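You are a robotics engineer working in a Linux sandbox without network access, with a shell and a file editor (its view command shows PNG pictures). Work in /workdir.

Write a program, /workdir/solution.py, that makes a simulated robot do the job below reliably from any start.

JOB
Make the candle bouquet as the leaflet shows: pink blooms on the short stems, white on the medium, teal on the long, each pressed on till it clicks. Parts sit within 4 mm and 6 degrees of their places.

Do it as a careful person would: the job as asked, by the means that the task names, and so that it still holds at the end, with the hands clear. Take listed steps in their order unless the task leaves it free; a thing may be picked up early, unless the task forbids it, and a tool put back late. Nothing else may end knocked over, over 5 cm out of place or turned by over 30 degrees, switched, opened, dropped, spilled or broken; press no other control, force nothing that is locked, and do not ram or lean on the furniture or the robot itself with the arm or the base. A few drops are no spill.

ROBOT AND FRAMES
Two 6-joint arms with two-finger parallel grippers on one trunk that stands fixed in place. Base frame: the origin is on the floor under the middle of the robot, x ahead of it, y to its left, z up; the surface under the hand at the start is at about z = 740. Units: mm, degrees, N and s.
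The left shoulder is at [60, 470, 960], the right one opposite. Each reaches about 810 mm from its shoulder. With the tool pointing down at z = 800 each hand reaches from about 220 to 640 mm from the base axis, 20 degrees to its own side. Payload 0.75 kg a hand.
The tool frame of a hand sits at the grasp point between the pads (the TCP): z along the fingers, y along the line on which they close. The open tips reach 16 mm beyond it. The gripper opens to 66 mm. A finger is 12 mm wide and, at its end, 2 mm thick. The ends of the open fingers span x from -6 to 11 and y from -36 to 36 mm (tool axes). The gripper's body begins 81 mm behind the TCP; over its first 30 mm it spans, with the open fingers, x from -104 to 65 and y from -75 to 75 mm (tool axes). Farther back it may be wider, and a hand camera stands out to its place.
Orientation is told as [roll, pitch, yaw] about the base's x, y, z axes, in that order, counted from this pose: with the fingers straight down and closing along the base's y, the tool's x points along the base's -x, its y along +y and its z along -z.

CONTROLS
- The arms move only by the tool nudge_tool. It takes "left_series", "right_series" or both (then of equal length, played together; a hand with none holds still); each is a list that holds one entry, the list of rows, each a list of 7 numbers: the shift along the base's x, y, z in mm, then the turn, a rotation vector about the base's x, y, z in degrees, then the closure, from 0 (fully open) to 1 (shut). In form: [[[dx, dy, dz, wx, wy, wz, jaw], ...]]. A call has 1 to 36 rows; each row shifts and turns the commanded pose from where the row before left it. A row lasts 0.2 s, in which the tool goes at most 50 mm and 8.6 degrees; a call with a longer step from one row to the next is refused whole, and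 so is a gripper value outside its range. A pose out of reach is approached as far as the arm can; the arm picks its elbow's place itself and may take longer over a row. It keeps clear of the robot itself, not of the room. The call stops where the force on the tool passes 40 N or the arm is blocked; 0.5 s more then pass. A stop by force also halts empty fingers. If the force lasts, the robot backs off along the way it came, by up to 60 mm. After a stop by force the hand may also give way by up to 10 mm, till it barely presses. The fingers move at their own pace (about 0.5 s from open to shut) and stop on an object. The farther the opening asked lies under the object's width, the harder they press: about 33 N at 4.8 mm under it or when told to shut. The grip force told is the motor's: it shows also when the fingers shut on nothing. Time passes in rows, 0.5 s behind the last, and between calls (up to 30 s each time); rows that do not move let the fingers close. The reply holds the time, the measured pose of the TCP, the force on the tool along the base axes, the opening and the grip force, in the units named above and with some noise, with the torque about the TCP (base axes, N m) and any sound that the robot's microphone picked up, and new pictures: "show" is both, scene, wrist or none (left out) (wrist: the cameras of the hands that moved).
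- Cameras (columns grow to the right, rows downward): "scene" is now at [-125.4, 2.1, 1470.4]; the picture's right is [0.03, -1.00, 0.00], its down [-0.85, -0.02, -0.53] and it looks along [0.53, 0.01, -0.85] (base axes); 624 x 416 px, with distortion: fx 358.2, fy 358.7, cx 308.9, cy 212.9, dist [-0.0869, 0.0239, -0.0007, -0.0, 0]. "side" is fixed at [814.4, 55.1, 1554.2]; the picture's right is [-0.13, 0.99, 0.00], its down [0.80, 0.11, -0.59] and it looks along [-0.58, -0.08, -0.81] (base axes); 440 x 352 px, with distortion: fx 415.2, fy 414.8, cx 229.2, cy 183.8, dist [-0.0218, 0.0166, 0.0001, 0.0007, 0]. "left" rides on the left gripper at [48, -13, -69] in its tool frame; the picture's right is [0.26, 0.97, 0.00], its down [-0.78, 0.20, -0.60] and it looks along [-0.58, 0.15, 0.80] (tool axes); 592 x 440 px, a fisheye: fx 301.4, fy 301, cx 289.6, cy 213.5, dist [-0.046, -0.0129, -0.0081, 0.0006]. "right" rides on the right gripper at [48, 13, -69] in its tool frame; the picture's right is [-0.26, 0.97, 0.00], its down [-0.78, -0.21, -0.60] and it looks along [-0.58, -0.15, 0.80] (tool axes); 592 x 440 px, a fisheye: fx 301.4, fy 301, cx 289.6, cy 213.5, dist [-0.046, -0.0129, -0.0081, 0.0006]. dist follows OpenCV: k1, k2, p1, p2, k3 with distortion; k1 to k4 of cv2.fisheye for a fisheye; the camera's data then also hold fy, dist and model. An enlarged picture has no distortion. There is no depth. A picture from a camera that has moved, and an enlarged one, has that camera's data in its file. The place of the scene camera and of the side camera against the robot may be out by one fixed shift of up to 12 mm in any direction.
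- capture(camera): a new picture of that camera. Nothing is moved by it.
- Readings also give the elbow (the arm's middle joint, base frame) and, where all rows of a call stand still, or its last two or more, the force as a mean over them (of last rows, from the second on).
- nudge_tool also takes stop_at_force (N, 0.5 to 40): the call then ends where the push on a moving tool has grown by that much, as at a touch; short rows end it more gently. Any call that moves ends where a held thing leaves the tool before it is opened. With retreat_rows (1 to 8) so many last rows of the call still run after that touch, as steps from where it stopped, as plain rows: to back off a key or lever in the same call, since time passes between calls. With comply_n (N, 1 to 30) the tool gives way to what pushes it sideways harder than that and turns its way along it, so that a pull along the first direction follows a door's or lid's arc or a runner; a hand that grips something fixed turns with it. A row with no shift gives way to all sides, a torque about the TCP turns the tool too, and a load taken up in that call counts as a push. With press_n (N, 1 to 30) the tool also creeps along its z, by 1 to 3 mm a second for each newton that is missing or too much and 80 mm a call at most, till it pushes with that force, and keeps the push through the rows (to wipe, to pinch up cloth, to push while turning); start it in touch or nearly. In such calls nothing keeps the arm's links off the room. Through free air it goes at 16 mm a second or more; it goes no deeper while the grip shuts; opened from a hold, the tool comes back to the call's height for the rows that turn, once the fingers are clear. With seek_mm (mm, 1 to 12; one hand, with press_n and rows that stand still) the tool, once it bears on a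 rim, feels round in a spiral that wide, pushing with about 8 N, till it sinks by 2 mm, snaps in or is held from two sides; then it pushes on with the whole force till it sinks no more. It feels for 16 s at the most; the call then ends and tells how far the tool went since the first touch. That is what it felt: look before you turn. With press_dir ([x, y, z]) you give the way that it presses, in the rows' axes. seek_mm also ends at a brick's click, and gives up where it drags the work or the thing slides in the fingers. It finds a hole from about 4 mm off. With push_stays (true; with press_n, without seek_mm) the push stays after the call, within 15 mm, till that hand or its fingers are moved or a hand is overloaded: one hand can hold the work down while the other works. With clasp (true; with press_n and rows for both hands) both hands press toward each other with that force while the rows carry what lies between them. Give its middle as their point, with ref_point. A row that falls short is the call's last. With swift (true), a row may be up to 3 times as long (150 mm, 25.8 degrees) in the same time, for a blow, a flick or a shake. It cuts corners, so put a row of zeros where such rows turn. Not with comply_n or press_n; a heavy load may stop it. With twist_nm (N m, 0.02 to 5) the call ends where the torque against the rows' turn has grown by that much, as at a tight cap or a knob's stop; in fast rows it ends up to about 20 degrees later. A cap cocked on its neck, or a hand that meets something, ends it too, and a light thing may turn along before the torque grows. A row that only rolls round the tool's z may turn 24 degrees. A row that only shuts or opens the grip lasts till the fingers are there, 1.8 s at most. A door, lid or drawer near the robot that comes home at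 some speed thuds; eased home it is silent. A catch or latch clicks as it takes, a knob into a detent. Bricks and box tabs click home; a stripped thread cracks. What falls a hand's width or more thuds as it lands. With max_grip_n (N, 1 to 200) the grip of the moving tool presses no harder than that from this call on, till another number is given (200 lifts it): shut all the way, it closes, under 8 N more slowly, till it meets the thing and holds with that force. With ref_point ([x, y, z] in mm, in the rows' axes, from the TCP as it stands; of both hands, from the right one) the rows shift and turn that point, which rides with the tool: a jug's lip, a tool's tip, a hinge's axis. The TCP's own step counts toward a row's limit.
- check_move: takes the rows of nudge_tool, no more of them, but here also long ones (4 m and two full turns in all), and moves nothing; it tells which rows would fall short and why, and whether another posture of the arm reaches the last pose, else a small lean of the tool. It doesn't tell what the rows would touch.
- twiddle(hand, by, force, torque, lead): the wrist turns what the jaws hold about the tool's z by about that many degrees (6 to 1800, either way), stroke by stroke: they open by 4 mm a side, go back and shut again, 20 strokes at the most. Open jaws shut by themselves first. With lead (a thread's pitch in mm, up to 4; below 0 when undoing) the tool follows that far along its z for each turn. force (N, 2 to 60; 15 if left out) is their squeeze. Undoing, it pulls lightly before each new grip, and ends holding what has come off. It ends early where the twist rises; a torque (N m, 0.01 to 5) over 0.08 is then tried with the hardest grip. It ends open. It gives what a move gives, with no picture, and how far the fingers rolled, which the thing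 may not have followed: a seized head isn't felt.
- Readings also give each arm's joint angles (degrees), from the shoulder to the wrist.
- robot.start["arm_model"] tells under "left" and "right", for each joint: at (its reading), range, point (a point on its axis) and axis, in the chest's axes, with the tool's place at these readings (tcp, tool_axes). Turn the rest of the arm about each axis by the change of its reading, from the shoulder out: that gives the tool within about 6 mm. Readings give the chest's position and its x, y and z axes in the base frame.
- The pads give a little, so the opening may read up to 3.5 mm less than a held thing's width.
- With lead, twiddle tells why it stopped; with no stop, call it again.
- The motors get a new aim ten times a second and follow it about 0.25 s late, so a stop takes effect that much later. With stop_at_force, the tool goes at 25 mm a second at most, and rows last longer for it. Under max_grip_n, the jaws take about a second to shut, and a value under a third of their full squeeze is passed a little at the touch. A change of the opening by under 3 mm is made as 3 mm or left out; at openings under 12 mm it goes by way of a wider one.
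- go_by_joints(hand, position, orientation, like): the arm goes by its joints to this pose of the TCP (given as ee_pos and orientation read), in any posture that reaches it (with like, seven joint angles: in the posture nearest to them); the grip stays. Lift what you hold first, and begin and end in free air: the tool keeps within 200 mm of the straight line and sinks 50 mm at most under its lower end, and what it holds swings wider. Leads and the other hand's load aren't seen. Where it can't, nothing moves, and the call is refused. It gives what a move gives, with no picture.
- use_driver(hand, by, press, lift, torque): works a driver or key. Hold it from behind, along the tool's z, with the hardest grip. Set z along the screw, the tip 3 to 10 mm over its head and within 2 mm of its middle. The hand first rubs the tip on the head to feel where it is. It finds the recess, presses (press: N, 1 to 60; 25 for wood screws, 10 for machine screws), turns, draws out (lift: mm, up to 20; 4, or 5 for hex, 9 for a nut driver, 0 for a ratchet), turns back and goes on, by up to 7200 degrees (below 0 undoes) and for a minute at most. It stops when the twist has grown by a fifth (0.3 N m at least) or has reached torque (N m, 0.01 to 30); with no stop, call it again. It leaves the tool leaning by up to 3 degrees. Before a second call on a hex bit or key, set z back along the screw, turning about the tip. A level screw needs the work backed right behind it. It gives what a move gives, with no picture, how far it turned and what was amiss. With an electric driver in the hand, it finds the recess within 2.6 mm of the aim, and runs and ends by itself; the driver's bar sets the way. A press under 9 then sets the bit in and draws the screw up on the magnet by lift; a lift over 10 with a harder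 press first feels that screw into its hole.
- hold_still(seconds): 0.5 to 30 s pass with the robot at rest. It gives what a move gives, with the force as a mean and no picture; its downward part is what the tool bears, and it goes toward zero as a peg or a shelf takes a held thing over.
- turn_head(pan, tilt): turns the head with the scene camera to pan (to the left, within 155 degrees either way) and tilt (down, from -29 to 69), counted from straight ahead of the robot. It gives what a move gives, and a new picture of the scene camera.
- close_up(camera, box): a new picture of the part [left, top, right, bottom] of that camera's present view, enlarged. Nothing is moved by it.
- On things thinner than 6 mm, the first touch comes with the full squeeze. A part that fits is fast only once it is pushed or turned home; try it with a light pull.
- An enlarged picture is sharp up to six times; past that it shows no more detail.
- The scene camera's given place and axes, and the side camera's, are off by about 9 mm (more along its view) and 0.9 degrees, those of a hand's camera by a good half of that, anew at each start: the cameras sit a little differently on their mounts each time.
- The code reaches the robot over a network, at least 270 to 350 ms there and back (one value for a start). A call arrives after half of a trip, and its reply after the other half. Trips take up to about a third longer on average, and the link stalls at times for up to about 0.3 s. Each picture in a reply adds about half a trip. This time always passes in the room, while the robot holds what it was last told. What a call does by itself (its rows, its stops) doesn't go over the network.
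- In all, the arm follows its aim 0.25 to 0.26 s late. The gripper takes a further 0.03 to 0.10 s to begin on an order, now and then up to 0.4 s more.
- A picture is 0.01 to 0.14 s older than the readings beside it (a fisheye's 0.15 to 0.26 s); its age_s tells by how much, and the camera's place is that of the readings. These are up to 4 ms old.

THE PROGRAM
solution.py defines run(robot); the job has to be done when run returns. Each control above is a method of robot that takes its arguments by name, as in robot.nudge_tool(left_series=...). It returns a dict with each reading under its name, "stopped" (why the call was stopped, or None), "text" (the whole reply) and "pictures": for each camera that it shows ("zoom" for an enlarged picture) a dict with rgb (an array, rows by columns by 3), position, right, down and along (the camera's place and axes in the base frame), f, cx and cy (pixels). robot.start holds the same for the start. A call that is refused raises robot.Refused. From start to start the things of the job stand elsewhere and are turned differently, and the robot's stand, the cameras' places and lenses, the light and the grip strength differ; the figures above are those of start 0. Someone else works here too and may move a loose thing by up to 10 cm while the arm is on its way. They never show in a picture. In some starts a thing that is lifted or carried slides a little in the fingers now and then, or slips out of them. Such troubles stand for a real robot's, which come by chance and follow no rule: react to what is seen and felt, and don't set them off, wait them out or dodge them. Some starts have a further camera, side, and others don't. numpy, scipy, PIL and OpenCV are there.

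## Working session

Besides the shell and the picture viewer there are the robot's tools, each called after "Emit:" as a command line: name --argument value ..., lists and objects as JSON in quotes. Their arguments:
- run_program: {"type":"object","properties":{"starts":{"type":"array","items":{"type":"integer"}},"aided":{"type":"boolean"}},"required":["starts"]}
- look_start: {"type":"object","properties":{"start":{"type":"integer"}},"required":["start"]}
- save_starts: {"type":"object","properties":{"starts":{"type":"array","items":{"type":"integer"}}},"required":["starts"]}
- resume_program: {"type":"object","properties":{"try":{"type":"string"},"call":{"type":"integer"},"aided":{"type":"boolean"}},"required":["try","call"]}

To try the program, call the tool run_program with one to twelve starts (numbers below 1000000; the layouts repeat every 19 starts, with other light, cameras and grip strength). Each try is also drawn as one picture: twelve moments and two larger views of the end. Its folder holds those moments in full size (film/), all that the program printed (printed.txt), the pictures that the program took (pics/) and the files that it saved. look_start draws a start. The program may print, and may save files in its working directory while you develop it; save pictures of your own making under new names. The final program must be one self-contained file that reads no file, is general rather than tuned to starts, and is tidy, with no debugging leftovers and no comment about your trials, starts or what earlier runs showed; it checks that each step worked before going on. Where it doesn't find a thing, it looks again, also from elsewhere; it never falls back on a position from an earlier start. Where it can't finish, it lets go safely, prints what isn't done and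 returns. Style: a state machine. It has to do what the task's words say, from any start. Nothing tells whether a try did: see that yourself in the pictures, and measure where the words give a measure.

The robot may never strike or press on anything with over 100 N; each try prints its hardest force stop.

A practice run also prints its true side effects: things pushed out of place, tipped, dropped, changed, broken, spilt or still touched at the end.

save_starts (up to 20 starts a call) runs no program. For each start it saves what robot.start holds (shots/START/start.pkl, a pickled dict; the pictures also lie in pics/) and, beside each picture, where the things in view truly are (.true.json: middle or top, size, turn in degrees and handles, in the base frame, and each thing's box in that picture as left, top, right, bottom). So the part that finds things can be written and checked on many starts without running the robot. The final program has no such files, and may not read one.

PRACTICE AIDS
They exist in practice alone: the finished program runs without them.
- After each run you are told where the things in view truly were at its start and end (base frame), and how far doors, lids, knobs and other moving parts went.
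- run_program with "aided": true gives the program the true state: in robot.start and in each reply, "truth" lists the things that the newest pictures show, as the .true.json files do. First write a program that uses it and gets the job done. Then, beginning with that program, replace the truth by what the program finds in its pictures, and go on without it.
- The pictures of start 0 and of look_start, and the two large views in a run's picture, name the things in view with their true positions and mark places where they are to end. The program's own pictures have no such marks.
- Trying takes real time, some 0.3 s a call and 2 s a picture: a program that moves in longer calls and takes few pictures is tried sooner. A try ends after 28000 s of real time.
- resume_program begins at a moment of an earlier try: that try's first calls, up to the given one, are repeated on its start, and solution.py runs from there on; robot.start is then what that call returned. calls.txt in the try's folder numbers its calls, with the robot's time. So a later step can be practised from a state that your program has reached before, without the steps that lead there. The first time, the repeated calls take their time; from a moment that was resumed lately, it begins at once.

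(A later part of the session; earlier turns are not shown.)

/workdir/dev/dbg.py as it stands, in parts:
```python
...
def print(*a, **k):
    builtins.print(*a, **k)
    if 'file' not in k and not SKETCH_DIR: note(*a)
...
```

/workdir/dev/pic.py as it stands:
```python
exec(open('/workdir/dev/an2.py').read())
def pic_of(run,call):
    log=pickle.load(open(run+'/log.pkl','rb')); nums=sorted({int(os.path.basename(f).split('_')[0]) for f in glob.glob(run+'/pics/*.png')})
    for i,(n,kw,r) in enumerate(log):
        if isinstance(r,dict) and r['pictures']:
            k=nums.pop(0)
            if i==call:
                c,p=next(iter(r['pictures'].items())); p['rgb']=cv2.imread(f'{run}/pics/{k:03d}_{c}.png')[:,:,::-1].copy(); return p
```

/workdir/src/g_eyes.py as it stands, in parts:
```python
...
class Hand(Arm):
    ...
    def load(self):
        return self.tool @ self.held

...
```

```bash
cd /workdir && cat src/e_scene.py src/f_plan.py
```

```text
# ---------------------------------------------------------------- finding things on the table

WORK_AREA = np.array([[170.0, -520.0], [720.0, 420.0]])


def table_grid(step, z):
    axes = [np.arange(low, high, step) for low, high in WORK_AREA.T]
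    return np.stack(np.meshgrid(*axes, [z], indexing="ij"), axis=-1)[:, :, 0]


def best_placement(view, outlines_from, places, yaws):
    """The upright pose among these places and yaws whose outlines match best, and that match."""
    middle = places.mean(axis=0)
    return best_shift([view], outlines_from, [Pose(middle, rot([0, 0, yaw])) for yaw in yaws], places - middle, gap=4.0)


def find_leaflet(view):
    places = table_grid(7.0, TABLE_Z).reshape(-1, 3)
    places = places[(places[:, 0] > 400) & (np.abs(places[:, 1]) < 320)]
    pose, match = best_placement(view, leaflet_outlines, places, np.arange(-33, 34, 1.5))
    return pose if match > 0.35 else None


def find_planter(view):
    """The planter's rough pose: a white top of its size with the teal stripe on the side that faces the camera."""
    places = table_grid(4.0, TABLE_Z + PLANTER_HEIGHT).reshape(-1, 3)
    top = view.tint_at("white", places[:, None] + ring(45, 0, 10)[0]).mean(axis=1)
    near = unit((view.cam.p - places) * [1, 1, 0])
    stripe = view.tint_at("teal", places[:, None] + near[:, None] * np.arange(55, 95, 5)[:, None] - 31 * UP).max(axis=1)
    best, best_match = None, 0.3
    places = places[(top > 0.55) & (stripe > 0.4)]
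    while len(places):
        group = np.linalg.norm(places - places[0], axis=1) < 130
        pose, match = best_placement(view, planter_outlines(), places[group], np.arange(0, 90, 3.0))
        if match > best_match:
            best, best_match = pose, match
        places = places[~group]
    return best


def fit_planter(view, guess, free_holes, reach, tilt):
    """The planter's exact pose in one camera's frame, if it lies within reach mm and about tilt degrees of the guess."""
    outlines_from = planter_outlines(free_holes)
    if reach:
        guesses = [guess.turned(rot([0, 0, turn])) for turn in (-4, 0, 4)]
        guess, _ = best_shift([view], outlines_from, guesses, shifts_across(view, guess.p, reach, 2.5, (-14, 0, 14)), gap=3.0)
    fit = Fit([view], outlines_from, guess, [12, 12, 12, tilt, tilt, 4], [6, 4, 3, 2, 1.5, 1, 1] if reach else [3, 2, 1.2, 1])
    note("planter", fit.pose.minus(guess), fit.count, fit.share)  # DBG
    sketch("planter", [view], fit.pose, outlines_from)  # DBG
    return fit.pose if fit.share > 0.3 and fit.count >= 40 else None


def find_rack(view):
    """The pose of the full rack: its origin at the first stem's foot, x along the row."""
    step = 3.0
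    feet = table_grid(step, TABLE_Z + RACK_FLOOR)
    across = unit(np.cross(UP, feet - view.cam.p))

    def green(height, aside=0.0):
        return view.tint_at("green", feet + height * UP + aside * across)

    likeness = {}
    for kind, length in STEM_LENGTH.items():
        shaft = np.mean([green(z) for z in np.linspace(RACK_HEIGHT, length - 3, 8)], axis=0)
        collar = green(length - 10, 4.5) * green(length - 10, -4.5)
        likeness[kind] = shaft * (1 + collar) * (1 - 0.3 * green(length + 12)) * (1 - 0.5 * green(length - 30, 9) * green(length - 30, -9))
    cells = np.array(np.unravel_index(np.argsort(likeness[RACK_ORDER[-1]], axis=None)[-400:], feet.shape[:2]))
    yaws = np.arange(0, 360, 1.0)
    pitch = np.array([heading(yaw)[:2] for yaw in yaws]).T * RACK_PITCH / step
    total = sum(map_coordinates(likeness[kind], cells[:, :, None] - k * pitch[:, None], order=1)
                for k, kind in enumerate(RACK_ORDER[::-1])) / len(RACK_ORDER)
    cell, turn = np.unravel_index(total.argmax(), total.shape)
    origin = feet[tuple(cells[:, cell])] - heading(yaws[turn]) * RACK_PITCH * (len(RACK_ORDER) - 1)
    return Pose(origin, rot([0, 0, yaws[turn]])) if total.max() > 0.6 else None


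def bloom_likeness(view, colour, feet):
    """How much an upright bloom of this colour seems to stand at each of these points, from 0 to 1."""
    disc = view.tint_at("yellow", feet[:, None] + ring(3.2, DISC_HEIGHT, 6)[0]).mean(axis=1)
    return disc * view.tint_at(colour, feet[:, None] + ring(11.0, DISC_HEIGHT - 1, 12)[0]).mean(axis=1)


def find_blooms(view):
    """Colour and foot of each upright bloom that seems to stand on the table, the clearest first."""
    feet = table_grid(2.0, TABLE_Z).reshape(-1, 3)
    feet = feet[view.tint_at("yellow", feet + DISC_HEIGHT * UP) > 0.3]
    colours = list(BLOOM_FOR.values())
    likeness = np.array([bloom_likeness(view, colour, feet) for colour in colours])
    found = []
    while likeness.size and likeness.max() > 0.35:
        colour, index = np.unravel_index(likeness.argmax(), likeness.shape)
        found.append((colours[colour], feet[index]))
        likeness[:, np.linalg.norm(feet - feet[index], axis=1) < 1.6 * BLOOM_RADIUS] = 0
    return found



# ---------------------------------------------------------------- what is where, and how to get at it

PLATFORM = Solid(Pose([-130, 0, 633]), (314, 900, 214))  # the robot's own, with the margin that the arms keep
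TABLE_TOP = Solid(Pose([500, 0, TABLE_Z - 100]), (1000, 1500, 100))
STEM_GRIP = {kind: length - 34.0 for kind, length in STEM_LENGTH.items()}
BLOOM_GRIP, BLOOM_OPENING, STEM_OPENING, STEM_RELEASE = 21.0, 57.0, 26.0, 18.0
STEM_TILTS, BLOOM_TILTS = np.arange(30.0, 71.0, 5.0), np.arange(20.0, 51.0, 5.0)
SHIFT_TILTS = np.r_[-45.0:-9.0:5.0, 0.0:56.0:5.0]
SINK_DEPTHS = (34.0, 25.0, 16.0)
HOVER = 7.0
CAMERA_AXIS = {hand: unit(np.array([-48.0, 13.0 * SIDE[hand], 69.0])) for hand in HANDS}
CAMERA_DISTANCE = 85.0
NO_WAY = 1000.0


class Table:
    """What is known of the things on the table."""

    def __init__(self):
        self.planter = self.leaflet = self.rack = None
        self.racked = dict(enumerate(RACK_ORDER))
        self.loose = {}
        self.planted, self.crowned = {}, set()
        self.failed = []

    def slot(self, index):
        return self.rack([index * RACK_PITCH, 0, 0])

    def stem_foot(self, hole):
        return self.planter(HOLES[hole] - HOLE_DEPTH * UP)

    def seat(self, hole):
        """Where the bloom's socket ends up on the stem in this hole."""
        return self.stem_foot(hole) + (STEM_LENGTH[self.planted[hole]] - PEG_LENGTH) * UP

    def free_holes(self):
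        return [hole for hole in range(len(HOLES)) if hole not in self.planted]

    def has(self, part, hole):
        return hole in (self.planted if part in STEM_LENGTH else self.crowned)

    def spare(self, part):
        """How many parts of this kind are neither in the rack nor on the planter."""
        if part in STEM_LENGTH:
            return RACK_ORDER.count(part) - [*self.racked.values(), *self.planted.values()].count(part)
        return [BLOOM_FOR[kind] for kind in RACK_ORDER].count(part) - [BLOOM_FOR[self.planted[hole]] for hole in self.crowned].count(part)

    def hides(self, point, eye, margin=0.0, but=None):
        """Whether the bouquet or a fixture stands in the line of sight."""
        return any(solid.hides(point, eye, margin) for solid in self.fixtures()[1:] + self.bouquet(but))

    def note_blooms(self, view):
        """Takes in the blooms that a picture shows on the table, and keeps those known in places that it doesn't show."""

        def unseen(foot, margin):
            return self.hides(foot + DISC_HEIGHT * UP, view.cam.p, margin) or not view.shows(view.project(foot + DISC_HEIGHT * UP), margin)

        def printed(foot):
            behind, aside, _ = self.leaflet.inv()(foot)
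            return behind > -15 and abs(aside) < LEAFLET_HALF

        blooms = [(colour, foot) for colour, foot in find_blooms(view) if not unseen(foot, 0) and not (self.leaflet and printed(foot))]
        blooms += [(colour, foot) for colour, foot in self.loose.values()
                   if unseen(foot, 14) and all(np.linalg.norm(foot - other) > BLOOM_RADIUS for _, other in blooms)]
        self.loose = {index: (colour, foot) for index, (colour, foot) in enumerate(blooms)
                      if [other for other, _ in blooms[:index]].count(colour) < self.spare(colour)}

    def highest(self):
        """The height of the bouquet so far."""
        return max([self.planter.p[2]] + [self.seat(hole)[2] + (WICK_HEIGHT if hole in self.crowned else PEG_LENGTH) for hole in self.planted])

    def sources(self, part):
        """Name and foot of each part of this kind that waits to be used."""
        if part in STEM_LENGTH:
            return {("slot", index): self.slot(index) for index, kind in self.racked.items() if kind == part}
        return {("loose", index): foot for index, (colour, foot) in self.loose.items() if colour == part}

    def bouquet(self, but=None):
        solids = [Solid(self.planter.shifted(-PLANTER_HEIGHT / 2 * UP), (PLANTER_HALF, PLANTER_HALF, PLANTER_HEIGHT / 2))]
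        solids += [column(self.stem_foot(hole), STEM_LENGTH[kind], 6) for hole, kind in self.planted.items() if ("hole", hole) != but]
        return solids + [solid for hole in self.crowned if ("hole", hole) != but for solid in bloom_solids(self.seat(hole))]

    def fixtures(self):
        solids = [PLATFORM]
        if self.rack:
            solids.append(Solid(self.rack @ Pose([2 * RACK_PITCH, 0, RACK_HEIGHT / 2 - RACK_FLOOR]), (2 * RACK_PITCH + 28, 18, RACK_HEIGHT / 2)))
        if self.leaflet:
            face = self.leaflet @ Pose(R=rot([0, LEAFLET_LEAN, 0])) @ Pose([5, 0, LEAFLET_HEIGHT / 2])
            solids.append(Solid(face, (5, LEAFLET_HALF, LEAFLET_HEIGHT / 2)))
        return solids

    def solids(self, but=None):
        solids = [TABLE_TOP] + self.fixtures() + (self.bouquet(but) if self.planter else [])
        solids += [column(self.slot(index), STEM_LENGTH[kind], 6) for index, kind in self.racked.items() if self.rack and ("slot", index) != but]
        return solids + [solid for index, (_, foot) in self.loose.items() if ("loose", index) != but for solid in bloom_solids(foot)]

    def take(self, source):
        (self.racked if source[0] == "slot" else self.loose).pop(source[1], None)

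    def put(self, part, hole):
        if part in STEM_LENGTH:
            self.planted[hole] = part
        else:
            self.crowned.add(hole)


def grip_height(part):
    return STEM_GRIP.get(part, BLOOM_GRIP)


class Approach:
    """Stations of a part's foot and of the hand that goes with it, as (mm back, mm up, lean, wanted clearance).

    The first and the last lie in free air.
    """

    def __init__(self, part, foot, stations, opening, but=None):
        self.height, self.foot, self.stations, self.opening, self.but = grip_height(part), foot, np.array(stations, float), opening, but

    def tool(self, stations, azimuth, tilt, foot=None):
        """The tool's pose at some stations, for one attitude or many. With a tilt below 0 the camera is on the far side."""
        back, up, lean = stations[..., 0], stations[..., 1], np.radians(stations[..., 2])
        back, up = back + self.height * np.sin(lean), up + self.height * np.cos(lean)
        R = attitude(azimuth + 180 * (tilt < 0), tilt + stations[..., 2])
        point = (self.foot if foot is None else foot) - back[..., None] * heading(azimuth) + up[..., None] * UP
        return Pose(np.broadcast_to(point, R.shape[:-1]), R)

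    def rate(self, hand, table, tilts, eye=None):
        """The lowest cost and its azimuth for each tilt; eye wants to see below the fingers."""
        turns = np.r_[-90.0:-41.0:7.5, -40.0:41.0:5.0, 45.0:91.0:7.5]
        azimuths = azimuth_of(self.foot - SHOULDER[hand]) + turns
        path = np.vstack([self.stations[:1]] + [np.linspace(a, b, int(np.ceil(np.hypot(*(b - a)[:2]) / 22)) + 1)[1:]
                                                for a, b in zip(self.stations, self.stations[1:])])
        poses = self.tool(path, azimuths[:, None], tilts[:, None, None])
        q = inverse(hand, poses)
        spare, wrist = spare_reach(hand, poses).min(axis=-1), np.nan_to_num(q[..., 4]).min(axis=-1)
        usable = reaches(hand, poses).all(axis=-1)
        cost = np.where(usable, 3 * ramp(spare, 35, 0) ** 2 + 3 * ramp(wrist, 27, 10) ** 2 + ramp(q[..., 1].max(axis=-1), 64, 69) + 0.5 * (turns / 60) ** 2, NO_WAY)
        for name, visit in table.failed:
            if name == hand and np.linalg.norm(visit.approach.foot - self.foot) < 15:
                cost += 0.7 + 2.5 * ramp(np.abs(wrap(azimuths - visit.azimuth)), 25, 0) * ramp(np.abs(tilts - visit.tilt), 25, 0)[:, None]
        if usable.any():
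            centres, radii = swept_spheres(hand, hand_spheres(hand, self.opening), Pose(poses.p[usable], poses.R[usable]), q[usable])
            for solid in table.solids(self.but):
                if solid.distance(self.foot) < 380:
                    gap = (solid.distance(centres) - radii).min(axis=-1)
                    lack = np.maximum(0.45 * path[:, 3] - 3 - gap, 0).max(axis=-1)
                    cost[usable] += 4 * (ramp(gap / path[:, 3], 1, 0) ** 2).max(axis=-1) + 3 * lack + NO_WAY * (lack > 7)
            if eye is not None:
                toward = centres[:, np.abs(path[:, 1] - HOVER).argmin(), None] - (self.foot + np.linspace(5, 50, 4)[:, None, None] * UP)
                cost[usable] += 3 * (np.linalg.norm(np.cross(toward, unit(eye - self.foot)), axis=-1) < radii + 4).any(axis=-1).mean(axis=-1)
        return cost.min(axis=1), azimuths[cost.argmin(axis=1)]


def pick_approach(part, source, foot):
    if part in STEM_LENGTH:
        return Approach(part, foot, [(50, 65, 0, 30), (26, 14, 0, 14), (0, 0, 0, 12), (0, 60, 0, 12)], STEM_OPENING, source)
    return Approach(part, foot, [(20, 65, 0, 30), (0, 25, 0, 12), (0, 0, 0, 10), (0, 60, 0, 12)], BLOOM_OPENING, source)


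def stem_lean(height):
    """A stem comes down leaning back a little, which leaves the arm more reach."""
    return 0.1 * max(height - HOVER, 0)


def place_approaches(table, part, hole):
    if part not in STEM_LENGTH:
        stations = [(10, PEG_LENGTH + 42, 0, 28), (0, PEG_LENGTH + 14, 0, 14), (0, 0, 0, 10), (12, 30, 0, 12), (20, 55, 0, 14)]
        return [Approach(part, table.seat(hole), stations, BLOOM_OPENING, ("hole", hole))]
    entry = max(table.highest() - table.planter.p[2] + 20, 45)
    return [Approach(part, table.planter(HOLES[hole]),
                     [(0, entry, stem_lean(entry), 28), (0, HOVER, 0, 14), (0, -depth, 0, 10), (24, 16 - depth, 0, 10), (50, 40, 0, 14)],
                     STEM_RELEASE, ("hole", hole)) for depth in SINK_DEPTHS]


class Visit:
    """An approach with the attitude chosen for it."""

    def __init__(self, approach, azimuth, tilt):
        self.approach, self.azimuth, self.tilt = approach, azimuth, tilt

    def tool(self, station, foot=None):
        return self.approach.tool(self.approach.stations[station], self.azimuth, self.tilt, foot)


class Move:
    """How one hand takes a part and puts it down in a hole, on a stem, or (with no hole) on the table."""

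    def __init__(self, cost, hand, part, source, hole, pick, place):
        self.cost, self.hand, self.part, self.source, self.hole, self.pick, self.place = cost, hand, part, source, hole, pick, place


def cheapest_move(table, part, hole, sources, places, eye=None):
    """The hand leans by the same tilt at both ends, so the part stays upright."""
    tilts, best_tilt = (STEM_TILTS, 38) if part in STEM_LENGTH else (SHIFT_TILTS if hole is None else BLOOM_TILTS, 30)
    best = None
    for hand in HANDS:
        picks = [(source, pick_approach(part, source, foot)) for source, foot in sources.items()]
        picks = [(source, pick, *pick.rate(hand, table, tilts)) for source, pick in picks]
        picks = [entry for entry in picks if entry[2].min() < NO_WAY]
        for rank, place in enumerate(places if picks else ()):
            placing, place_azimuths = place.rate(hand, table, tilts, eye)
            placing += (rank if hole is not None else 0.1 * rank) + ((np.abs(tilts) - best_tilt) / 20) ** 2 + (tilts < 0)
            for source, pick, picking, pick_azimuths in picks:
                i = np.argmin(picking + placing)
                if picking[i] + placing[i] < (best.cost if best else NO_WAY):
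                    best = Move(picking[i] + placing[i], hand, part, source, hole,
                                Visit(pick, pick_azimuths[i], tilts[i]), Visit(place, place_azimuths[i], tilts[i]))
    return best


def plan_move(table, part, hole, eye):
    return cheapest_move(table, part, hole, table.sources(part), place_approaches(table, part, hole), eye if part in STEM_LENGTH else None)


def plan_placing(table, move, eye):
    """A new way for the part in the hand to its hole, with the tilt at which it was taken; None if there is none."""
    best, best_cost = None, NO_WAY
    for rank, place in enumerate(place_approaches(table, move.part, move.hole)):
        (cost,), (azimuth,) = place.rate(move.hand, table, np.array([move.pick.tilt]), eye if move.part in STEM_LENGTH else None)
        if cost + rank < best_cost:
            best, best_cost = Visit(place, azimuth, move.pick.tilt), cost + rank
    return best


def plan_steps(table, steps, eye):
    """For what is left of these steps: each part with its move (None where there is no way) and the table before it."""
    plan = []
    for part, holes in steps:
        options = []
        for order in itertools.permutations([hole for hole in holes if not table.has(part, hole)]):
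            state, entries = table, []
            for hole in order:
                move = plan_move(state, part, hole, eye)
                entries.append((part, move, state))
                state = copy.deepcopy(state)
                if move:
                    state.take(move.source)
                state.put(part, hole)
            options.append((plan_cost(entries) + bool(entries and not entries[0][1]), entries, state))
        _, entries, table = min(options, key=lambda option: option[0])
        plan += entries
    return plan


def plan_cost(plan):
    return sum(move.cost if move else NO_WAY for _, move, _ in plan)


def leaflet_steps(diagonal):
    """Part and holes of each step; the short stems take this diagonal of the planter."""
    crossing = [hole for hole in (1, 2, 3, 4) if hole not in diagonal]
    return [("short", diagonal), ("pink", diagonal), ("medium", crossing), ("white", crossing), ("long", [0]), ("teal", [0])]


def plan_shift(table, source):
    """A move of a bloom to a free place on the table from which it is easy to take on to the planter."""
    part, foot = table.loose[source[1]]
    spots = table_grid(20.0, TABLE_Z).reshape(-1, 3)
    room = np.min([solid.distance(spots + 20 * UP) for solid in table.solids(source)[1:]], axis=0)
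    far = np.array([np.linalg.norm((spots - SHOULDER[hand])[:, :2], axis=1) for hand in HANDS])
    awkward = ramp(room, 110, 40) * 3 + ramp(far.max(axis=0), 520, 700) * 2 + np.linalg.norm(spots - table.planter.p, axis=1) / 300
    awkward[(room < 55) | (spots[:, 0] < 250) | (spots[:, 0] > table.planter.p[0] + 30) | (np.abs(spots[:, 1] - table.planter.p[1]) > 230)] = NO_WAY
    awkward[np.linalg.norm(spots - foot, axis=1) < 50] = NO_WAY
    stations = [(10, 60, 0, 30), (0, 14, 0, 14), (0, 0, 0, 10), (0, 18, 0, 10), (20, 60, 0, 14)]
    places = [Approach(part, spots[i], stations, BLOOM_OPENING, source) for i in np.argsort(awkward)[:24:3] if awkward[i] < NO_WAY]
    return cheapest_move(table, part, None, {source: foot}, places)


def plan_watch(hand, solids, targets, other_eyes, tried, margin):
    """A tool pose from which the hand's camera sees the targets across the other eyes' lines of sight; None if there is none."""
    turns, tilts, distances = (a.ravel() for a in np.meshgrid(np.arange(-80.0, 81.0, 8.0), [0.0, 8.0, 16.0, 24.0, 32.0], [230.0, 270.0, 320.0]))
    R = attitude(azimuth_of(targets[0] - SHOULDER[hand]) + turns, tilts)
    sight = R @ CAMERA_AXIS[hand]
    eyes = targets[0] + 20 * UP - distances[:, None] * sight
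    usable = reaches(hand, Pose(eyes + CAMERA_DISTANCE * sight, R))
    if not usable.any():
        return None
    eyes, sight, poses = eyes[usable], sight[usable], Pose((eyes + CAMERA_DISTANCE * sight)[usable], R[usable])
    q = inverse(hand, poses)
    cost = 2 * ramp(spare_reach(hand, poses), 30, 0) ** 2 + ramp(q[:, 4], 25, 10) + ((tilts[usable] - 16) / 20) ** 2 + distances[usable] / 150
    centres, radii = swept_spheres(hand, hand_spheres(hand, FULL_OPENING), poses, q)
    hidden = np.zeros((len(eyes), len(targets)), bool)
    for solid in solids:
        gap = (solid.distance(centres) - radii).min(axis=-1)
        cost += 3 * ramp(gap, 2 * margin, margin) ** 2 + NO_WAY * (gap < margin)
        hidden |= solid.hides(np.broadcast_to(targets, hidden.shape + (3,)), eyes[:, None, None], 3.0)
    cost += 8 * hidden.mean(axis=1)
    for eye in tried:
        cost += 5 * ramp(np.linalg.norm(eyes - eye, axis=1), 90, 0)
    for eye in other_eyes:
        other = unit(targets[0] - eye)
        cost += 6 * (unit(sight[:, :2]) @ unit(other[:2])) ** 2
    toward = centres[:, None] - targets[:, None]
    for eye in other_eyes[:1]:
        cost += 6 * (np.linalg.norm(np.cross(toward, unit(eye - targets[0])), axis=-1) < radii + 10).any(axis=-1).mean(axis=-1)
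    return Pose(poses.p[cost.argmin()], poses.R[cost.argmin()]) if cost.min() < NO_WAY else None


def lifted(hand, q, height):
    """Joint angles that raise the hand, drawn toward the shoulder as far as the arm's length needs it."""
    pose = forward(hand, q).shifted(height * UP)
    inward = unit((SHOULDER[hand] - wrist_of(pose)) * [1, 1, 0])
    for back in range(0, 200, 10):
        if spare_reach(hand, pose.shifted(back * inward)) > 10 and reaches(hand, pose.shifted(back * inward)):
            return inverse(hand, pose.shifted(back * inward))
    return q


def plan_route(hand, start, goal, spheres, solids, margin=35.0):
    """Joint angles to swing through, so that the arm and its load keep clear of the solids on the way from start to goal."""
    best, best_lack = None, np.inf
    for lifts in sorted(itertools.product((0, 50, 110, 180), repeat=2), key=sum):
        stops = [lifted(hand, q, lift) for q, lift in zip((start, goal), lifts) if lift] + [goal]
        q = np.vstack([np.linspace(a, b, int(np.abs(b - a).max() / 1.5) + 3) for a, b in zip([start] + stops, stops)])
        poses = [forward(hand, waypoint) for waypoint in q]
        poses = Pose([pose.p for pose in poses], [pose.R for pose in poses])
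        centres, radii = swept_spheres(hand, spheres, poses, q)
        gone = np.r_[0, np.cumsum(np.linalg.norm(np.diff(poses.p, axis=0), axis=1))]
        gaps = np.array([(solid.distance(centres) - radii).min(axis=-1) for solid in solids])
        wanted = np.minimum(margin, np.minimum(gaps[:, :1] + 0.15 * gone, gaps[:, -1:] + 0.15 * (gone[-1] - gone)) - 4)
        lack = (wanted - gaps).max()
        if lack < best_lack:
            best, best_lack = stops, lack
        if lack <= 0:
            break
    if best_lack > 0.55 * margin:
        raise Trouble(f"the {hand} arm has no free way")
    return best
```

```bash
cd /workdir && cat dev/dbg.py dev/sumry.py dev/show.py; ls runs/015_start0 runs/015_start0/film; grep -n -E "==|width|press|engaged|seated|held change" runs/015_start0/notes.txt | head -120
```

```text
import pickle, os, time, traceback, builtins, sys
np.set_printoptions(precision=2, suppress=True, linewidth=220)
SKETCH_DIR = None
class Tap:
    """records replies (without pixels) and remembers the truth"""
    calls, truth, start, t = 0, [], None, 0
    def __init__(self, robot):
        self.robot, self.log, self.start, self.Refused = robot, [], robot.start, robot.Refused
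        self.keep('start', {}, robot.start)
    def keep(self, name, kw, r):
        if 'truth' in r and r['truth']: Tap.truth = r['truth']
        Tap.t = r.get('time_s', Tap.t)
        self.log.append((name, kw, dict(r, pictures={c: {k: v for k, v in p.items() if k != 'rgb'} for c, p in r.get('pictures', {}).items()})))
        if r.get('stopped') or r.get('heard'): note('   reply', name, r.get('stopped'), r.get('heard'))
    def __getattr__(self, name):
        def call(**kw):
            Tap.calls += 1
            try: r = getattr(self.robot, name)(**kw)
            except self.Refused as e:
                self.log.append((name, kw, str(e))); raise
            self.keep(name, kw, r); return r
        return call
def note(*a):
    print(f'[{Tap.calls} {Tap.t:.0f}s]', *[round(float(x), 2) if isinstance(x, (float, np.floating)) else x for x in a], file=sys.stdout if SKETCH_DIR else NOTES_FILE(), flush=True)
def NOTES_FILE(f=[]):
    if not f: f.append(open('notes.txt', 'w'))
    return f[0]
def print(*a, **k):
    builtins.print(*a, **k)
    if 'file' not in k and not SKETCH_DIR: note(*a)
def sketch(tag, views, pose, outlines_from):
    if SKETCH_DIR:
        for i, v in enumerate(views): cv2.imwrite(f'{SKETCH_DIR}/{Tap.calls:03d}_{tag}{i}.png', draw(v, pose, outlines_from))
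def things(word): return [t for t in Tap.truth if t['name'].startswith(word)]
def nearest(word, p):
    return min(things(word), key=lambda t: np.linalg.norm(np.array(t['centre']) - p), default=None)
def survey_truth(job):
    tb = job.table
    note('survey planter', tb.planter.p[:2], round(azimuth_of(tb.planter.R[:, 0]), 1), 'rack', tb.rack.p[:2], round(azimuth_of(tb.rack.R[:, 0])), 'leaflet', tb.leaflet and (tb.leaflet.p[:2], round(azimuth_of(tb.leaflet.R[:, 0]))),
         [(c[0], *f[:2].astype(int).tolist()) for c, f in tb.loose.values()])
    if Tap.truth:
        Tap.world = job.robot.capture(camera='scene')
        out = []
        for w, p in [('planter', tb.planter.p)] + [(k, tb.slot(i) + 60 * UP) for i, k in tb.racked.items()][-1:] + list(tb.loose.values()):
            t = nearest(w, p); out.append((w[:2], t and np.round(p[:2] - t['centre'][:2]).astype(int).tolist()))
        note('   errors', out)
def stem_truth(job, kind, pose):
    c = pose([0, 0, STEM_LENGTH[kind] / 2]); t, b = nearest(kind, c), nearest('planter', c)
    if t and b: note('   stem error', (c - job.table.planter.p) - (np.array(t['centre']) - b['centre'] - 30 * UP), 'tilt', angle_between(pose.R[:, 2], UP), t['tilt'])
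def hand_truth(job, hand, tag):
    if Tap.truth:
        t = nearest(hand.part, hand.load.p); s = nearest(job.table.planted[job.move.hole], hand.load.p)
        if t and s: note('   truth', tag, np.array(t['centre']) - s['centre'], 'tilts', t['tilt'], s['tilt'], 'world err', hand.load([0, 0, 13]) - t['centre'])
_run = run
def run(robot):
    tap = Tap(robot); t0 = time.process_time()
    try: _run(tap)
    except Exception: traceback.print_exc(); print(traceback.format_exc())
    finally:
        print('cpu', round(time.process_time() - t0), 'calls', Tap.calls, 'time', Tap.t)
        if not SKETCH_DIR: pickle.dump(tap.log, open('log.pkl', 'wb'))
"""sumry.py RUNPREFIX: one block per try: troubles, presses, misses"""
import sys,glob,re,numpy as np
for d in sorted(glob.glob(f'/workdir/runs/{sys.argv[1]}_start*'),key=lambda d:int(d.split('start')[1])):
    try: L=open(d+'/notes.txt').read().splitlines()
    except FileNotFoundError: print(d,'no notes'); continue
    moves=[l.split()[3][0]+l.split()[4][0].upper() for l in L if '] move ' in l]
    snaps=[re.search(r'press ([\d.]+)',l)[1][:-2] for l in L if '] press' in l and 'snap' in l]
    print(d.split('/')[-1],' '.join(moves),'| snaps',','.join(snaps),'|',L[-2].split('] ')[-1][:90],'|',L[-1].split('] ')[-1])
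    for l in L:
        if 'Trouble' in l or 'Error' in l or ('reply' in l and not l.endswith('None snap')): print('     ',l[:170])
"""show.py RUN cols scale call...: montage of the pictures of these calls"""
exec(open('/workdir/dev/pic.py').read())
run,cols,scale=sys.argv[1],int(sys.argv[2]),float(sys.argv[3]); fs=[]
for c in sys.argv[4:]:
    f=f'/tmp/c{c}.png'; cv2.imwrite(f,(255*(pic_of(run,int(c))['rgb'][:,:,::-1]/255.)**.8).astype(np.uint8)); fs.append(f)
montage(fs,'/tmp/m.png',cols,scale)
runs/015_start0:
calls.txt
film
film.png
log.pkl
notes.txt
pics
printed.txt
solution.py

runs/015_start0/film:
00_0s.png
01_30s.png
02_73s.png
03_110s.png
04_153s.png
05_214s.png
06_284s.png
07_382s.png
08_514s.png
09_584s.png
10_651s.png
11_711s.png
1:[0 0s] == PREPARE
11:[17 36s] == SURVEY
15:[21 36s] == PLAN
17:[21 36s] == FETCH
25:[30 71s] width 5.9
26:[31 74s] == PLANT
28:[34 78s] held change [-2.44  0.62  1.57  0.22 -1.47 -0.21]
50:[51 103s] == SURVEY
54:[57 115s] == PLAN
56:[57 115s] == FETCH
64:[66 137s] width 5.7
65:[67 139s] == PLANT
67:[70 144s] held change [-1.22  0.43 -0.65  0.35  0.03 -0.24]
101:[94 176s] == SURVEY
105:[100 187s] == PLAN
107:[100 187s] == FETCH
114:[110 211s] width 40.7
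115:[111 214s] == CROWN
119:[115 220s] held change [-3.1   1.31  0.81 -1.18 -1.31  0.9 ]
126:[121 229s] engaged [-1.99  2.    1.89  0.28  0.18 -0.2 ] [0.  0.7 2.2]
127:[122 231s] press 4.0 [0.71 2.1  0.59 0.09 0.18 0.08] [-4.3   4.13  5.45] 
128:[123 232s] press 7.0 [ 1.01  2.1   0.29 -0.1   0.17  0.47] [-2.25  2.42  9.66] 
129:[124 234s] press 10.0 [ 1.61  2.3  -0.11 -0.1   0.17  0.57] [-1.9   1.93 12.69] 
130:[125 236s] press 13.0 [ 1.91  2.1  -0.31  0.04  0.09  0.68] [-1.44  1.97 16.08] 
131:[126 238s] press 16.0 [ 1.81  1.4   0.09 -0.1   0.17  0.57] [-0.47  1.04 17.26] 
133:[127 240s] press 19.0 [ 1.61  1.6  -0.81 -0.05  0.26  0.57] [ 1.06 -1.   19.61] snap
135:[132 246s] seated [ 3.2   1.25 -3.61]
136:[132 246s] == SURVEY
140:[137 252s] == PLAN
142:[137 252s] == FETCH
149:[145 272s] width 40.9
150:[146 274s] == CROWN
154:[150 280s] held change [-2.17  0.39  3.06  0.57 -0.57 -0.41]
161:[155 288s] engaged [ 0.1  -0.07  2.89  0.1  -0.04  0.04] [1.2 0.6 3.4]
162:[156 289s] press 4.0 [-0.4  -0.97  0.19 -0.14  0.14  0.04] [-0.25 -0.88  4.55] 
163:[157 291s] press 7.0 [ 0.4  -0.57 -0.11 -0.08 -0.11  0.03] [0.86 0.98 9.34] 
164:[158 293s] press 10.0 [ 0.2  -0.37 -0.41 -0.1  -0.3   0.41] [-0.72 -0.36 12.82] 
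165:[159 295s] press 13.0 [ 0.3  -0.27 -0.51 -0.05 -0.24  0.47] [-0.95 -1.03 16.35] 
167:[160 297s] press 16.0 [ 0.8  -0.67 -1.61  0.   -0.17  0.33] [ 1.71  2.64 18.32] snap
169:[165 303s] seated [ 0.78  1.   -3.01]
170:[165 303s] == SURVEY
174:[170 309s] == PLAN
176:[170 309s] == FETCH
186:[180 330s] width 5.7
187:[181 333s] == PLANT
189:[183 335s] held change [ 0.59  0.47 -0.3   0.09  0.32 -0.08]
223:[207 368s] == SURVEY
227:[213 379s] == PLAN
229:[213 379s] == FETCH
239:[223 399s] width 5.7
240:[224 401s] == PLANT
242:[227 406s] held change [-0.83  0.78 -0.31  0.06 -0.9  -0.03]
276:[249 435s] == SURVEY
280:[255 446s] == PLAN
282:[255 446s] == FETCH
289:[264 465s] width 41.6
290:[265 467s] == CROWN
294:[270 475s] held change [-1.38 -0.24  1.43  0.32 -0.8  -0.27]
301:[278 488s] engaged [ 0.13 -1.84  1.35 -0.2   0.17 -0.51] [1.2 1.4 3.5]
302:[279 490s] press 4.0 [-0.07 -0.74  0.65  0.1  -0.48  0.47] [-1.75 -3.42  5.56] 
303:[280 491s] press 7.0 [-0.17 -0.84  0.45 -0.16 -0.32  0.37] [-3.08 -4.7   8.77] 
304:[281 493s] press 10.0 [ 0.43 -0.34  0.35  0.1  -0.48  0.37] [-0.62 -0.91 13.28] 
305:[282 495s] press 13.0 [ 0.53 -0.04 -0.05  0.1  -0.3   0.3 ] [-1.17 -1.43 16.75] 
306:[283 497s] press 16.0 [ 0.73 -0.04 -0.05  0.18 -0.35  0.2 ] [ 2.73  3.76 19.26] 
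308:[284 499s] press 19.0 [ 0.43 -1.34 -1.15  0.14 -0.42  0.24] [ 2.49  2.79 23.57] snap
310:[289 505s] seated [ 2.71  3.22 -2.42]
311:[289 505s] == SURVEY
315:[294 512s] == PLAN
317:[294 512s] == FETCH
324:[302 530s] width 42.0
325:[303 532s] == CROWN
329:[308 541s] held change [-1.41  0.25  1.36 -0.39 -0.7   0.32]
338:[320 557s] engaged [-1.    0.37  4.76  0.07 -0.24  0.09] [0.1 1.9 2.7]
339:[321 559s] press 4.0 [-1.5  -0.73  0.96 -0.21  0.2  -0.09] [-2.99 -3.45  3.19] 
340:[322 561s] press 7.0 [ 0.5  -0.13  0.46  0.19  0.06  0.04] [ 0.2  -0.26  9.86] 
341:[323 563s] press 10.0 [ 0.2  -0.43  0.16  0.17  0.19 -0.  ] [ 1.51  1.59 13.37] 
342:[324 565s] press 13.0 [ 0.2  -0.43  0.16  0.24  0.12  0.2 ] [ 0.51  0.43 14.84] 
343:[325 567s] press 16.0 [-0.2   0.07 -0.14  0.29  0.18  0.06] [-1.9  -1.58 17.79] 
345:[326 568s] press 19.0 [ 0.2  -0.83 -1.24  0.01  0.31 -0.  ] [-2.01 -2.67 21.23] snap
347:[331 576s] seated [ 1.86  2.84 -1.53]
348:[331 576s] == SURVEY
352:[336 582s] == PLAN
354:[336 582s] == FETCH
362:[344 598s] width 5.9
363:[345 601s] == PLANT
365:[349 608s] held change [ 1.18 -0.4  -0.71  0.37  0.68 -0.38]
399:[372 638s] == SURVEY
403:[378 649s] == PLAN
405:[378 649s] == FETCH
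412:[387 669s] width 41.6
413:[388 671s] == CROWN
417:[392 677s] held change [-2.4   0.37  1.44 -0.59 -1.07  0.51]
424:[397 685s] engaged [ 0.29  0.72  1.54  0.11 -0.1   0.23] [ 0.5 -0.4  2.6]
425:[398 687s] press 4.0 [ 0.39  0.72  0.74  0.11 -0.1   0.43] [2.3  2.95 6.27] 
426:[399 688s] press 7.0 [ 0.79  0.22  0.64  0.06 -0.16  0.06] [1.9  2.85 9.49] 
427:[400 690s] press 10.0 [ 0.09  0.02  0.24  0.11 -0.1   0.13] [ 4.47  6.39 14.5 ] 
428:[401 692s] press 13.0 [-0.21 -0.38  0.04 -0.1  -0.05  0.37] [-2.7  -3.07 15.3 ] 
430:[402 694s] press 16.0 [ 0.19 -0.68 -0.96 -0.1  -0.05  0.17] [-0.48 -0.68 18.78] snap
432:[407 701s] seated [-0.62  1.1  -1.25]
433:[407 701s] == SURVEY
437:[412 707s] == PLAN
438:[412 707s] == INSPECT
```

```bash
cd /workdir && cat runs/015_start0/printed.txt; sed -n 105,135p runs/015_start0/calls.txt | cut -c1-220; python3 - <<'E'
import pickle,glob,numpy as np
for d in sorted(glob.glob('runs/01[345]_start*')):
    L=pickle.load(open(d+'/log.pkl','rb'))
    out=[]
    prev=0
    for i,(n,kw,r) in enumerate(L):
        if isinstance(r,str): continue
        for h in ('left','right'):
            k=h+'_series'
            if k in kw and kw[k][0][-1][6]==1 and r[h+'_grip_width']>30 and prev!=1:
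                out.append((h[0],r[h+'_grip_width'],r[h+'_gripper_force']))
            if k in kw: prev=kw[k][0][-1][6] 
    print(d[5:],out[:7])
L=pickle.load(open('runs/015_start0/log.pkl','rb'))
print(L[110][2]['text'])
print(L[110][2]['truth'])
E
```

```text
The bouquet is finished.
cpu 64 calls 413 time 707.3
105 204.9 s nudge_tool
106 206.4 s nudge_tool
107 206.7 s close_up
108 209.0 s nudge_tool
109 209.3 s close_up
110 211.4 s nudge_tool
111 213.6 s nudge_tool
112 217.6 s nudge_tool
113 219.5 s nudge_tool
114 219.8 s close_up
115 220.4 s close_up
116 222.4 s nudge_tool
117 223.8 s nudge_tool
118 224.2 s close_up
119 225.9 s nudge_tool
120 226.2 s close_up
121 228.9 s nudge_tool
122 230.7 s nudge_tool
123 232.5 s nudge_tool
124 234.3 s nudge_tool
125 236.1 s nudge_tool
126 237.9 s nudge_tool
127 239.8 s nudge_tool
128 241.7 s nudge_tool
129 243.0 s nudge_tool
130 244.8 s nudge_tool
131 246.5 s nudge_tool
132 246.8 s close_up
133 251.7 s nudge_tool
134 252.0 s close_up
135 252.6 s close_up
013_start18 [('r', 43.5, 33.1), ('r', 42.3, 30.6), ('l', 41.4, 29.5), ('r', 40.9, 30.2), ('l', 42.6, 31.4)]
013_start2 [('r', 43.5, 25.0), ('l', 43.9, 25.0)]
013_start5 []
014_start13 [('r', 41.5, 27.7), ('r', 41.3, 27.8), ('r', 41.5, 27.5), ('r', 41.0, 27.9), ('r', 41.3, 27.3)]
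014_start2 [('r', 43.5, 24.7), ('l', 43.8, 24.8), ('l', 43.7, 25.1), ('l', 44.3, 25.3), ('r', 43.9, 24.9), ('l', 43.8, 24.8)]
014_start5 [('r', 41.5, 27.5), ('r', 41.8, 27.4), ('r', 41.5, 27.4), ('r', 41.1, 26.6), ('r', 41.8, 28.4)]
015_start0 [('l', 40.7, 29.2), ('r', 40.9, 28.2), ('r', 41.6, 29.3), ('r', 42.0, 29.8), ('r', 41.6, 29.7)]
015_start1 [('r', 43.7, 26.2), ('r', 44.0, 26.2), ('r', 44.0, 26.1), ('r', 44.0, 26.1), ('r', 42.8, 25.6)]
015_start10 [('r', 42.0, 25.6), ('l', 42.3, 26.1), ('r', 42.0, 26.5), ('l', 42.3, 25.9), ('r', 42.0, 26.1)]
015_start11 [('l', 42.6, 27.5), ('r', 43.7, 28.3), ('l', 43.7, 28.0), ('l', 44.0, 28.4), ('r', 43.1, 28.3)]
015_start12 [('r', 43.4, 30.6), ('r', 43.0, 29.7)]
015_start14 [('r', 42.2, 30.5), ('r', 42.2, 31.3), ('r', 42.6, 30.8), ('r', 43.7, 32.8), ('r', 42.8, 31.7)]
015_start3 [('l', 41.1, 28.2), ('r', 41.7, 29.2), ('r', 42.2, 31.3), ('r', 41.1, 29.0), ('r', 41.1, 28.5), ('l', 41.1, 28.4)]
015_start4 [('r', 40.9, 27.6), ('r', 41.5, 27.9), ('r', 41.5, 27.8), ('l', 41.2, 28.0), ('r', 41.2, 28.3)]
015_start6 [('r', 41.8, 27.2), ('r', 41.2, 27.5), ('r', 41.8, 26.8), ('r', 42.1, 26.1), ('l', 41.6, 27.5)]
015_start7 [('l', 43.1, 29.3), ('r', 42.1, 28.6), ('r', 41.0, 26.8), ('r', 43.2, 29.9), ('r', 42.8, 29.5)]
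015_start8 [('l', 43.5, 27.9), ('l', 42.8, 27.2), ('l', 43.5, 27.5), ('r', 43.8, 27.6), ('r', 43.8, 28.1)]
015_start9 [('r', 43.6, 25.2), ('r', 43.6, 24.5), ('r', 43.9, 25.0), ('r', 43.6, 24.6), ('r', 42.9, 23.9)]
time_s: 211.4
left_ee_pos: [312.5, -141.2, 766.2]
left_orientation: [-2.7, -36.2, -81.6]
left_force: [-1.0, 2.6, 1.8]
left_mean force: [-2.4, 4.41, 2.26]
left_torque: [0.1, 0.0, -0.09]
left_grip_width: 40.7
left_gripper_force: 29.2
left_joint angles: [63.6, 58.1, 0.0, 60.0, 26.6, 30.6, -38.2]
left_elbow: [186.9, 214.1, 1067.9]
right_ee_pos: [304.1, -400.3, 1061.0]
right_orientation: [-1.6, 0.3, 20.6]
right_force: [3.9, 1.4, 1.6]
right_mean force: [5.27, 1.81, 1.84]
right_torque: [0.06, 0.02, 0.0]
right_grip_width: 65.9
right_gripper_force: 0.0
right_joint angles: [17.2, -19.8, 0.0, 110.2, -1.6, 89.9, -3.4]
right_elbow: [16.2, -482.9, 1262.1]
left joints allow a turn about the tool's z of: [130.0, -210.0]
chest position: [-0.1, 0.0, 960.1]
chest axes: [[1.0, 0.0, 0.0], [0.0, 1.0, 0.0], [0.0, 0.0, 1.0]]
head pan, tilt: [0.0, 53.9]
[{'name': 'planter block', 'centre': [455.0, 45.0, 770.0], 'size': [120.0, 120.0, 60.0], 'yaw': 79.0, 'tilt': 0, 'foot_top_z': [740.0, 800.0]}, {'name': 'short stem', 'centre': [413.0, 17.0, 807.0], 'size': [14.0, 14.0, 94.0], 'yaw': -96.0, 'tilt': 0, 'foot_top_z': [760.0, 854.0]}, {'name': 'short stem', 'centre': [497.0, 73.0, 807.0], 'size': [14.0, 14.0, 94.0], 'yaw': -78.0, 'tilt': 0, 'foot_top_z': [760.0, 854.0]}, {'name': 'medium stem', 'centre': [399.0, 210.0, 807.0], 'size': [14.0, 14.0, 124.0], 'yaw': -90.0, 'tilt': 1, 'foot_top_z': [745.0, 869.0]}, {'name': 'medium stem', 'centre': [445.0, 211.0, 807.0], 'size': [14.0, 14.0, 124.0], 'yaw': -90.0, 'tilt': 1, 'foot_top_z': [745.0, 869.0]}, {'name': 'long stem', 'centre': [492.0,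 209.0, 822.0], 'size': [14.0, 14.0, 154.0], 'yaw': -90.0, 'tilt': 1, 'foot_top_z': [745.0, 899.0]}, {'name': 'pink bloom candle', 'centre': [310.0, -141.0, 754.0], 'size': [46.0, 46.0, 26.0], 'yaw': 50.0, 'tilt': 0, 'foot_top_z': [741.0, 768.0]}, {'name': 'pink bloom candle', 'centre': [421.0, -117.0, 753.0], 'size': [46.0, 46.0, 26.0], 'yaw': -10.0, 'tilt': 0, 'foot_top_z': [740.0, 766.0]}, {'name': 'white bloom candle', 'centre': [251.0, 26.0, 753.0], 'size': [46.0, 46.0, 26.0], 'yaw': 3.0, 'tilt': 0, 'foot_top_z': [740.0, 766.0]}, {'name': 'white bloom candle', 'centre': [506.0, -233.0, 753.0], 'size': [46.0, 46.0, 26.0], 'yaw': -73.0, 'tilt': 0, 'foot_top_z': [740.0, 766.0]}, {'name': 'teal bloom candle', 'centre': [316.0, -26.0, 753.0], 'size': [46.0, 46.0, 26.0], 'yaw': 175.0, 'tilt': 0, 'foot_top_z': [740.0, 766.0]}, {'name': 'bouquet leaflet', 'centre': [665.0, -26.0, 873.0], 'size': [420.0, 193.0, 265.0], 'yaw': -91.0, 'tilt': 0, 'foot_top_z': [740.0, 1005.0]}]
```

View /workdir/runs/015_start0/film.png

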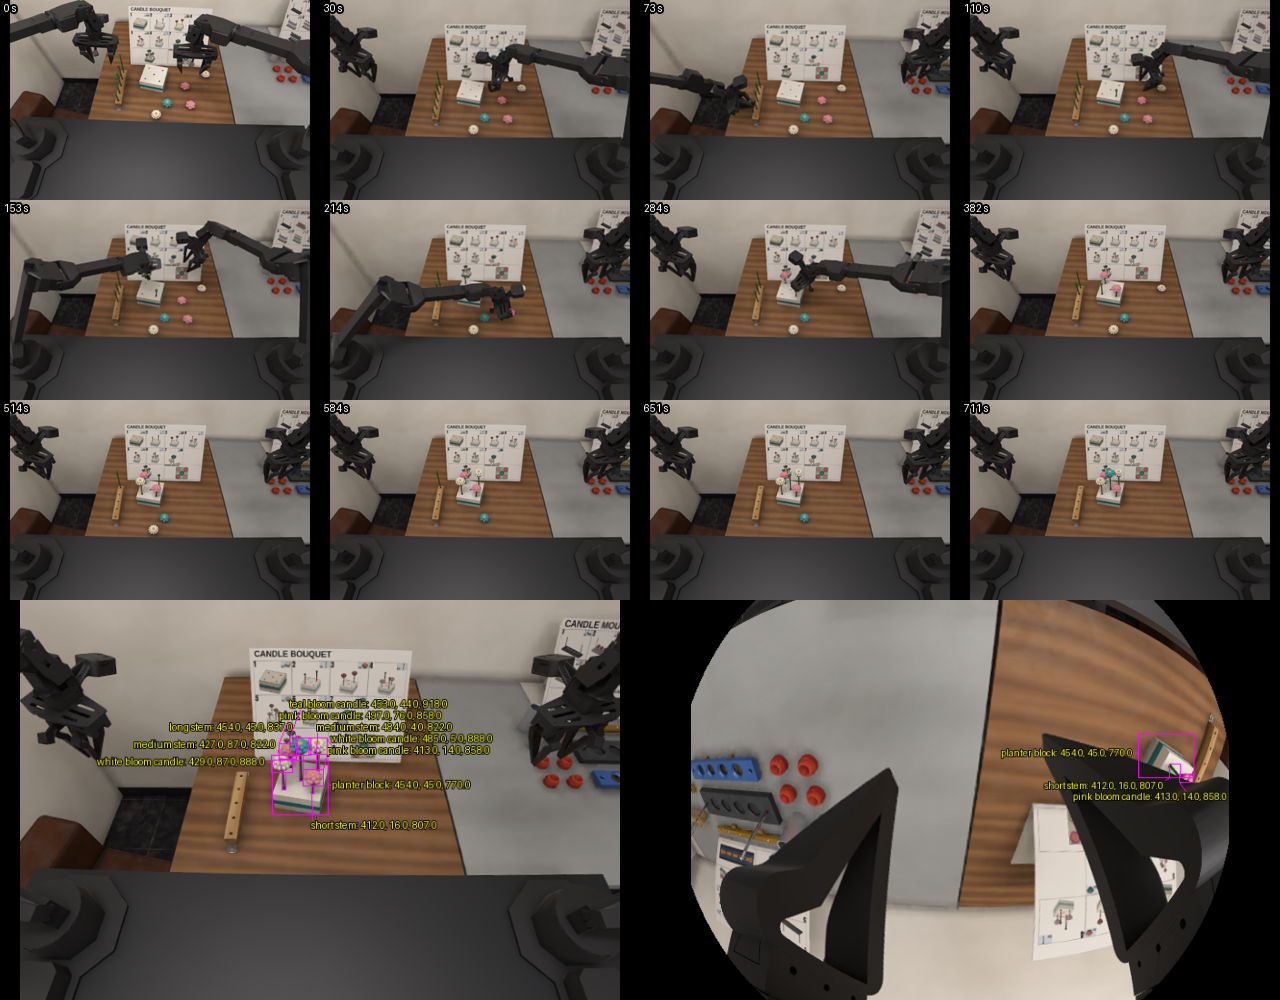

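```bash
cd /workdir && cp solution.py dev/solution_devbuild.py && cat > solution.py <<'E'
def run(robot):
    print(robot.start["text"][:300])
E
```

```text
(no output)
```

Emit:
resume_program --try "015_start0" --call 120

```text
start 0: the program ran to its end; ended at 227 s after 0 calls; force stops 0; side effects: bouquet bloom short0 broken; bouquet bloom short0 is still touched; picture: runs/016_start0/film.png
truly, at the start (base frame, mm): planter block middle [455.0, 44.0, 770.0], turned 79.0 degrees; short stem middle [310.0, 210.0, 792.0], turned -90.0 degrees; short stem middle [355.0, 210.0, 792.0], turned -90.0 degrees; medium stem middle [399.0, 210.0, 807.0], turned -90.0 degrees; medium stem middle [445.0, 211.0, 807.0], turned -90.0 degrees; long stem middle [492.0, 209.0, 822.0], turned -90.0 degrees; pink bloom candle middle [309.0, -139.0, 753.0], turned 49.0 degrees; pink bloom candle middle [421.0, -117.0, 753.0], turned -10.0 degrees; white bloom candle middle [251.0, 26.0, 753.0], turned 3.0 degrees; white bloom candle middle [506.0, -233.0, 753.0], turned -73.0 degrees; teal bloom candle middle [316.0, -26.0, 753.0], turned 175.0 degrees; bouquet leaflet middle [665.0, -26.0, 873.0], turned -91.0 degrees
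truly, at the end (base frame, mm): planter block middle [455.0, 45.0, 770.0], turned 79.0 degrees; short stem middle [413.0, 17.0, 807.0], turned -96.0 degrees; short stem middle [497.0, 73.0, 807.0], turned -78.0 degrees; medium stem middle [399.0, 210.0, 807.0], turned -90.0 degrees; medium stem middle [445.0, 211.0, 807.0], turned -90.0 degrees; long stem middle [492.0, 209.0, 822.0], turned -90.0 degrees; pink bloom candle middle [496.0, 73.0, 881.0], turned 100.0 degrees; pink bloom candle middle [421.0, -117.0, 753.0], turned -10.0 degrees; white bloom candle middle [251.0, 26.0, 753.0], turned 3.0 degrees; white bloom candle middle [506.0, -233.0, 753.0], turned -73.0 degrees; teal bloom candle middle [316.0, -26.0, 753.0], turned 175.0 degrees; bouquet leaflet middle [665.0, -26.0, 873.0], turned -91.0 degrees
2.76 times; it has an f, cx and cy of its own
```

Emit:
resume_program --try "015_start0" --call 109

```text
start 0: the program ran to its end; ended at 210 s after 0 calls; force stops 0; side effects: none; picture: runs/017_start0/film.png
truly, at the start (base frame, mm): planter block middle [455.0, 44.0, 770.0], turned 79.0 degrees; short stem middle [310.0, 210.0, 792.0], turned -90.0 degrees; short stem middle [355.0, 210.0, 792.0], turned -90.0 degrees; medium stem middle [399.0, 210.0, 807.0], turned -90.0 degrees; medium stem middle [445.0, 211.0, 807.0], turned -90.0 degrees; long stem middle [492.0, 209.0, 822.0], turned -90.0 degrees; pink bloom candle middle [309.0, -139.0, 753.0], turned 49.0 degrees; pink bloom candle middle [421.0, -117.0, 753.0], turned -10.0 degrees; white bloom candle middle [251.0, 26.0, 753.0], turned 3.0 degrees; white bloom candle middle [506.0, -233.0, 753.0], turned -73.0 degrees; teal bloom candle middle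 [316.0, -26.0, 753.0], turned 175.0 degrees; bouquet leaflet middle [665.0, -26.0, 873.0], turned -91.0 degrees
truly, at the end (base frame, mm): planter block middle [455.0, 45.0, 770.0], turned 79.0 degrees; short stem middle [413.0, 17.0, 807.0], turned -96.0 degrees; short stem middle [497.0, 73.0, 807.0], turned -78.0 degrees; medium stem middle [399.0, 210.0, 807.0], turned -90.0 degrees; medium stem middle [445.0, 211.0, 807.0], turned -90.0 degrees; long stem middle [492.0, 209.0, 822.0], turned -90.0 degrees; pink bloom candle middle [309.0, -139.0, 753.0], turned 49.0 degrees; pink bloom candle middle [421.0, -117.0, 753.0], turned -10.0 degrees; white bloom candle middle [251.0, 26.0, 753.0], turned 3.0 degrees; white bloom candle middle [506.0, -233.0, 753.0], turned -73.0 degrees; teal bloom candle middle [316.0, -26.0, 753.0], turned 175.0 degrees; bouquet leaflet middle [665.0, -26.0, 873.0], turned -91.0 degrees
2.01 times; it has an f, cx and cy of its own
```

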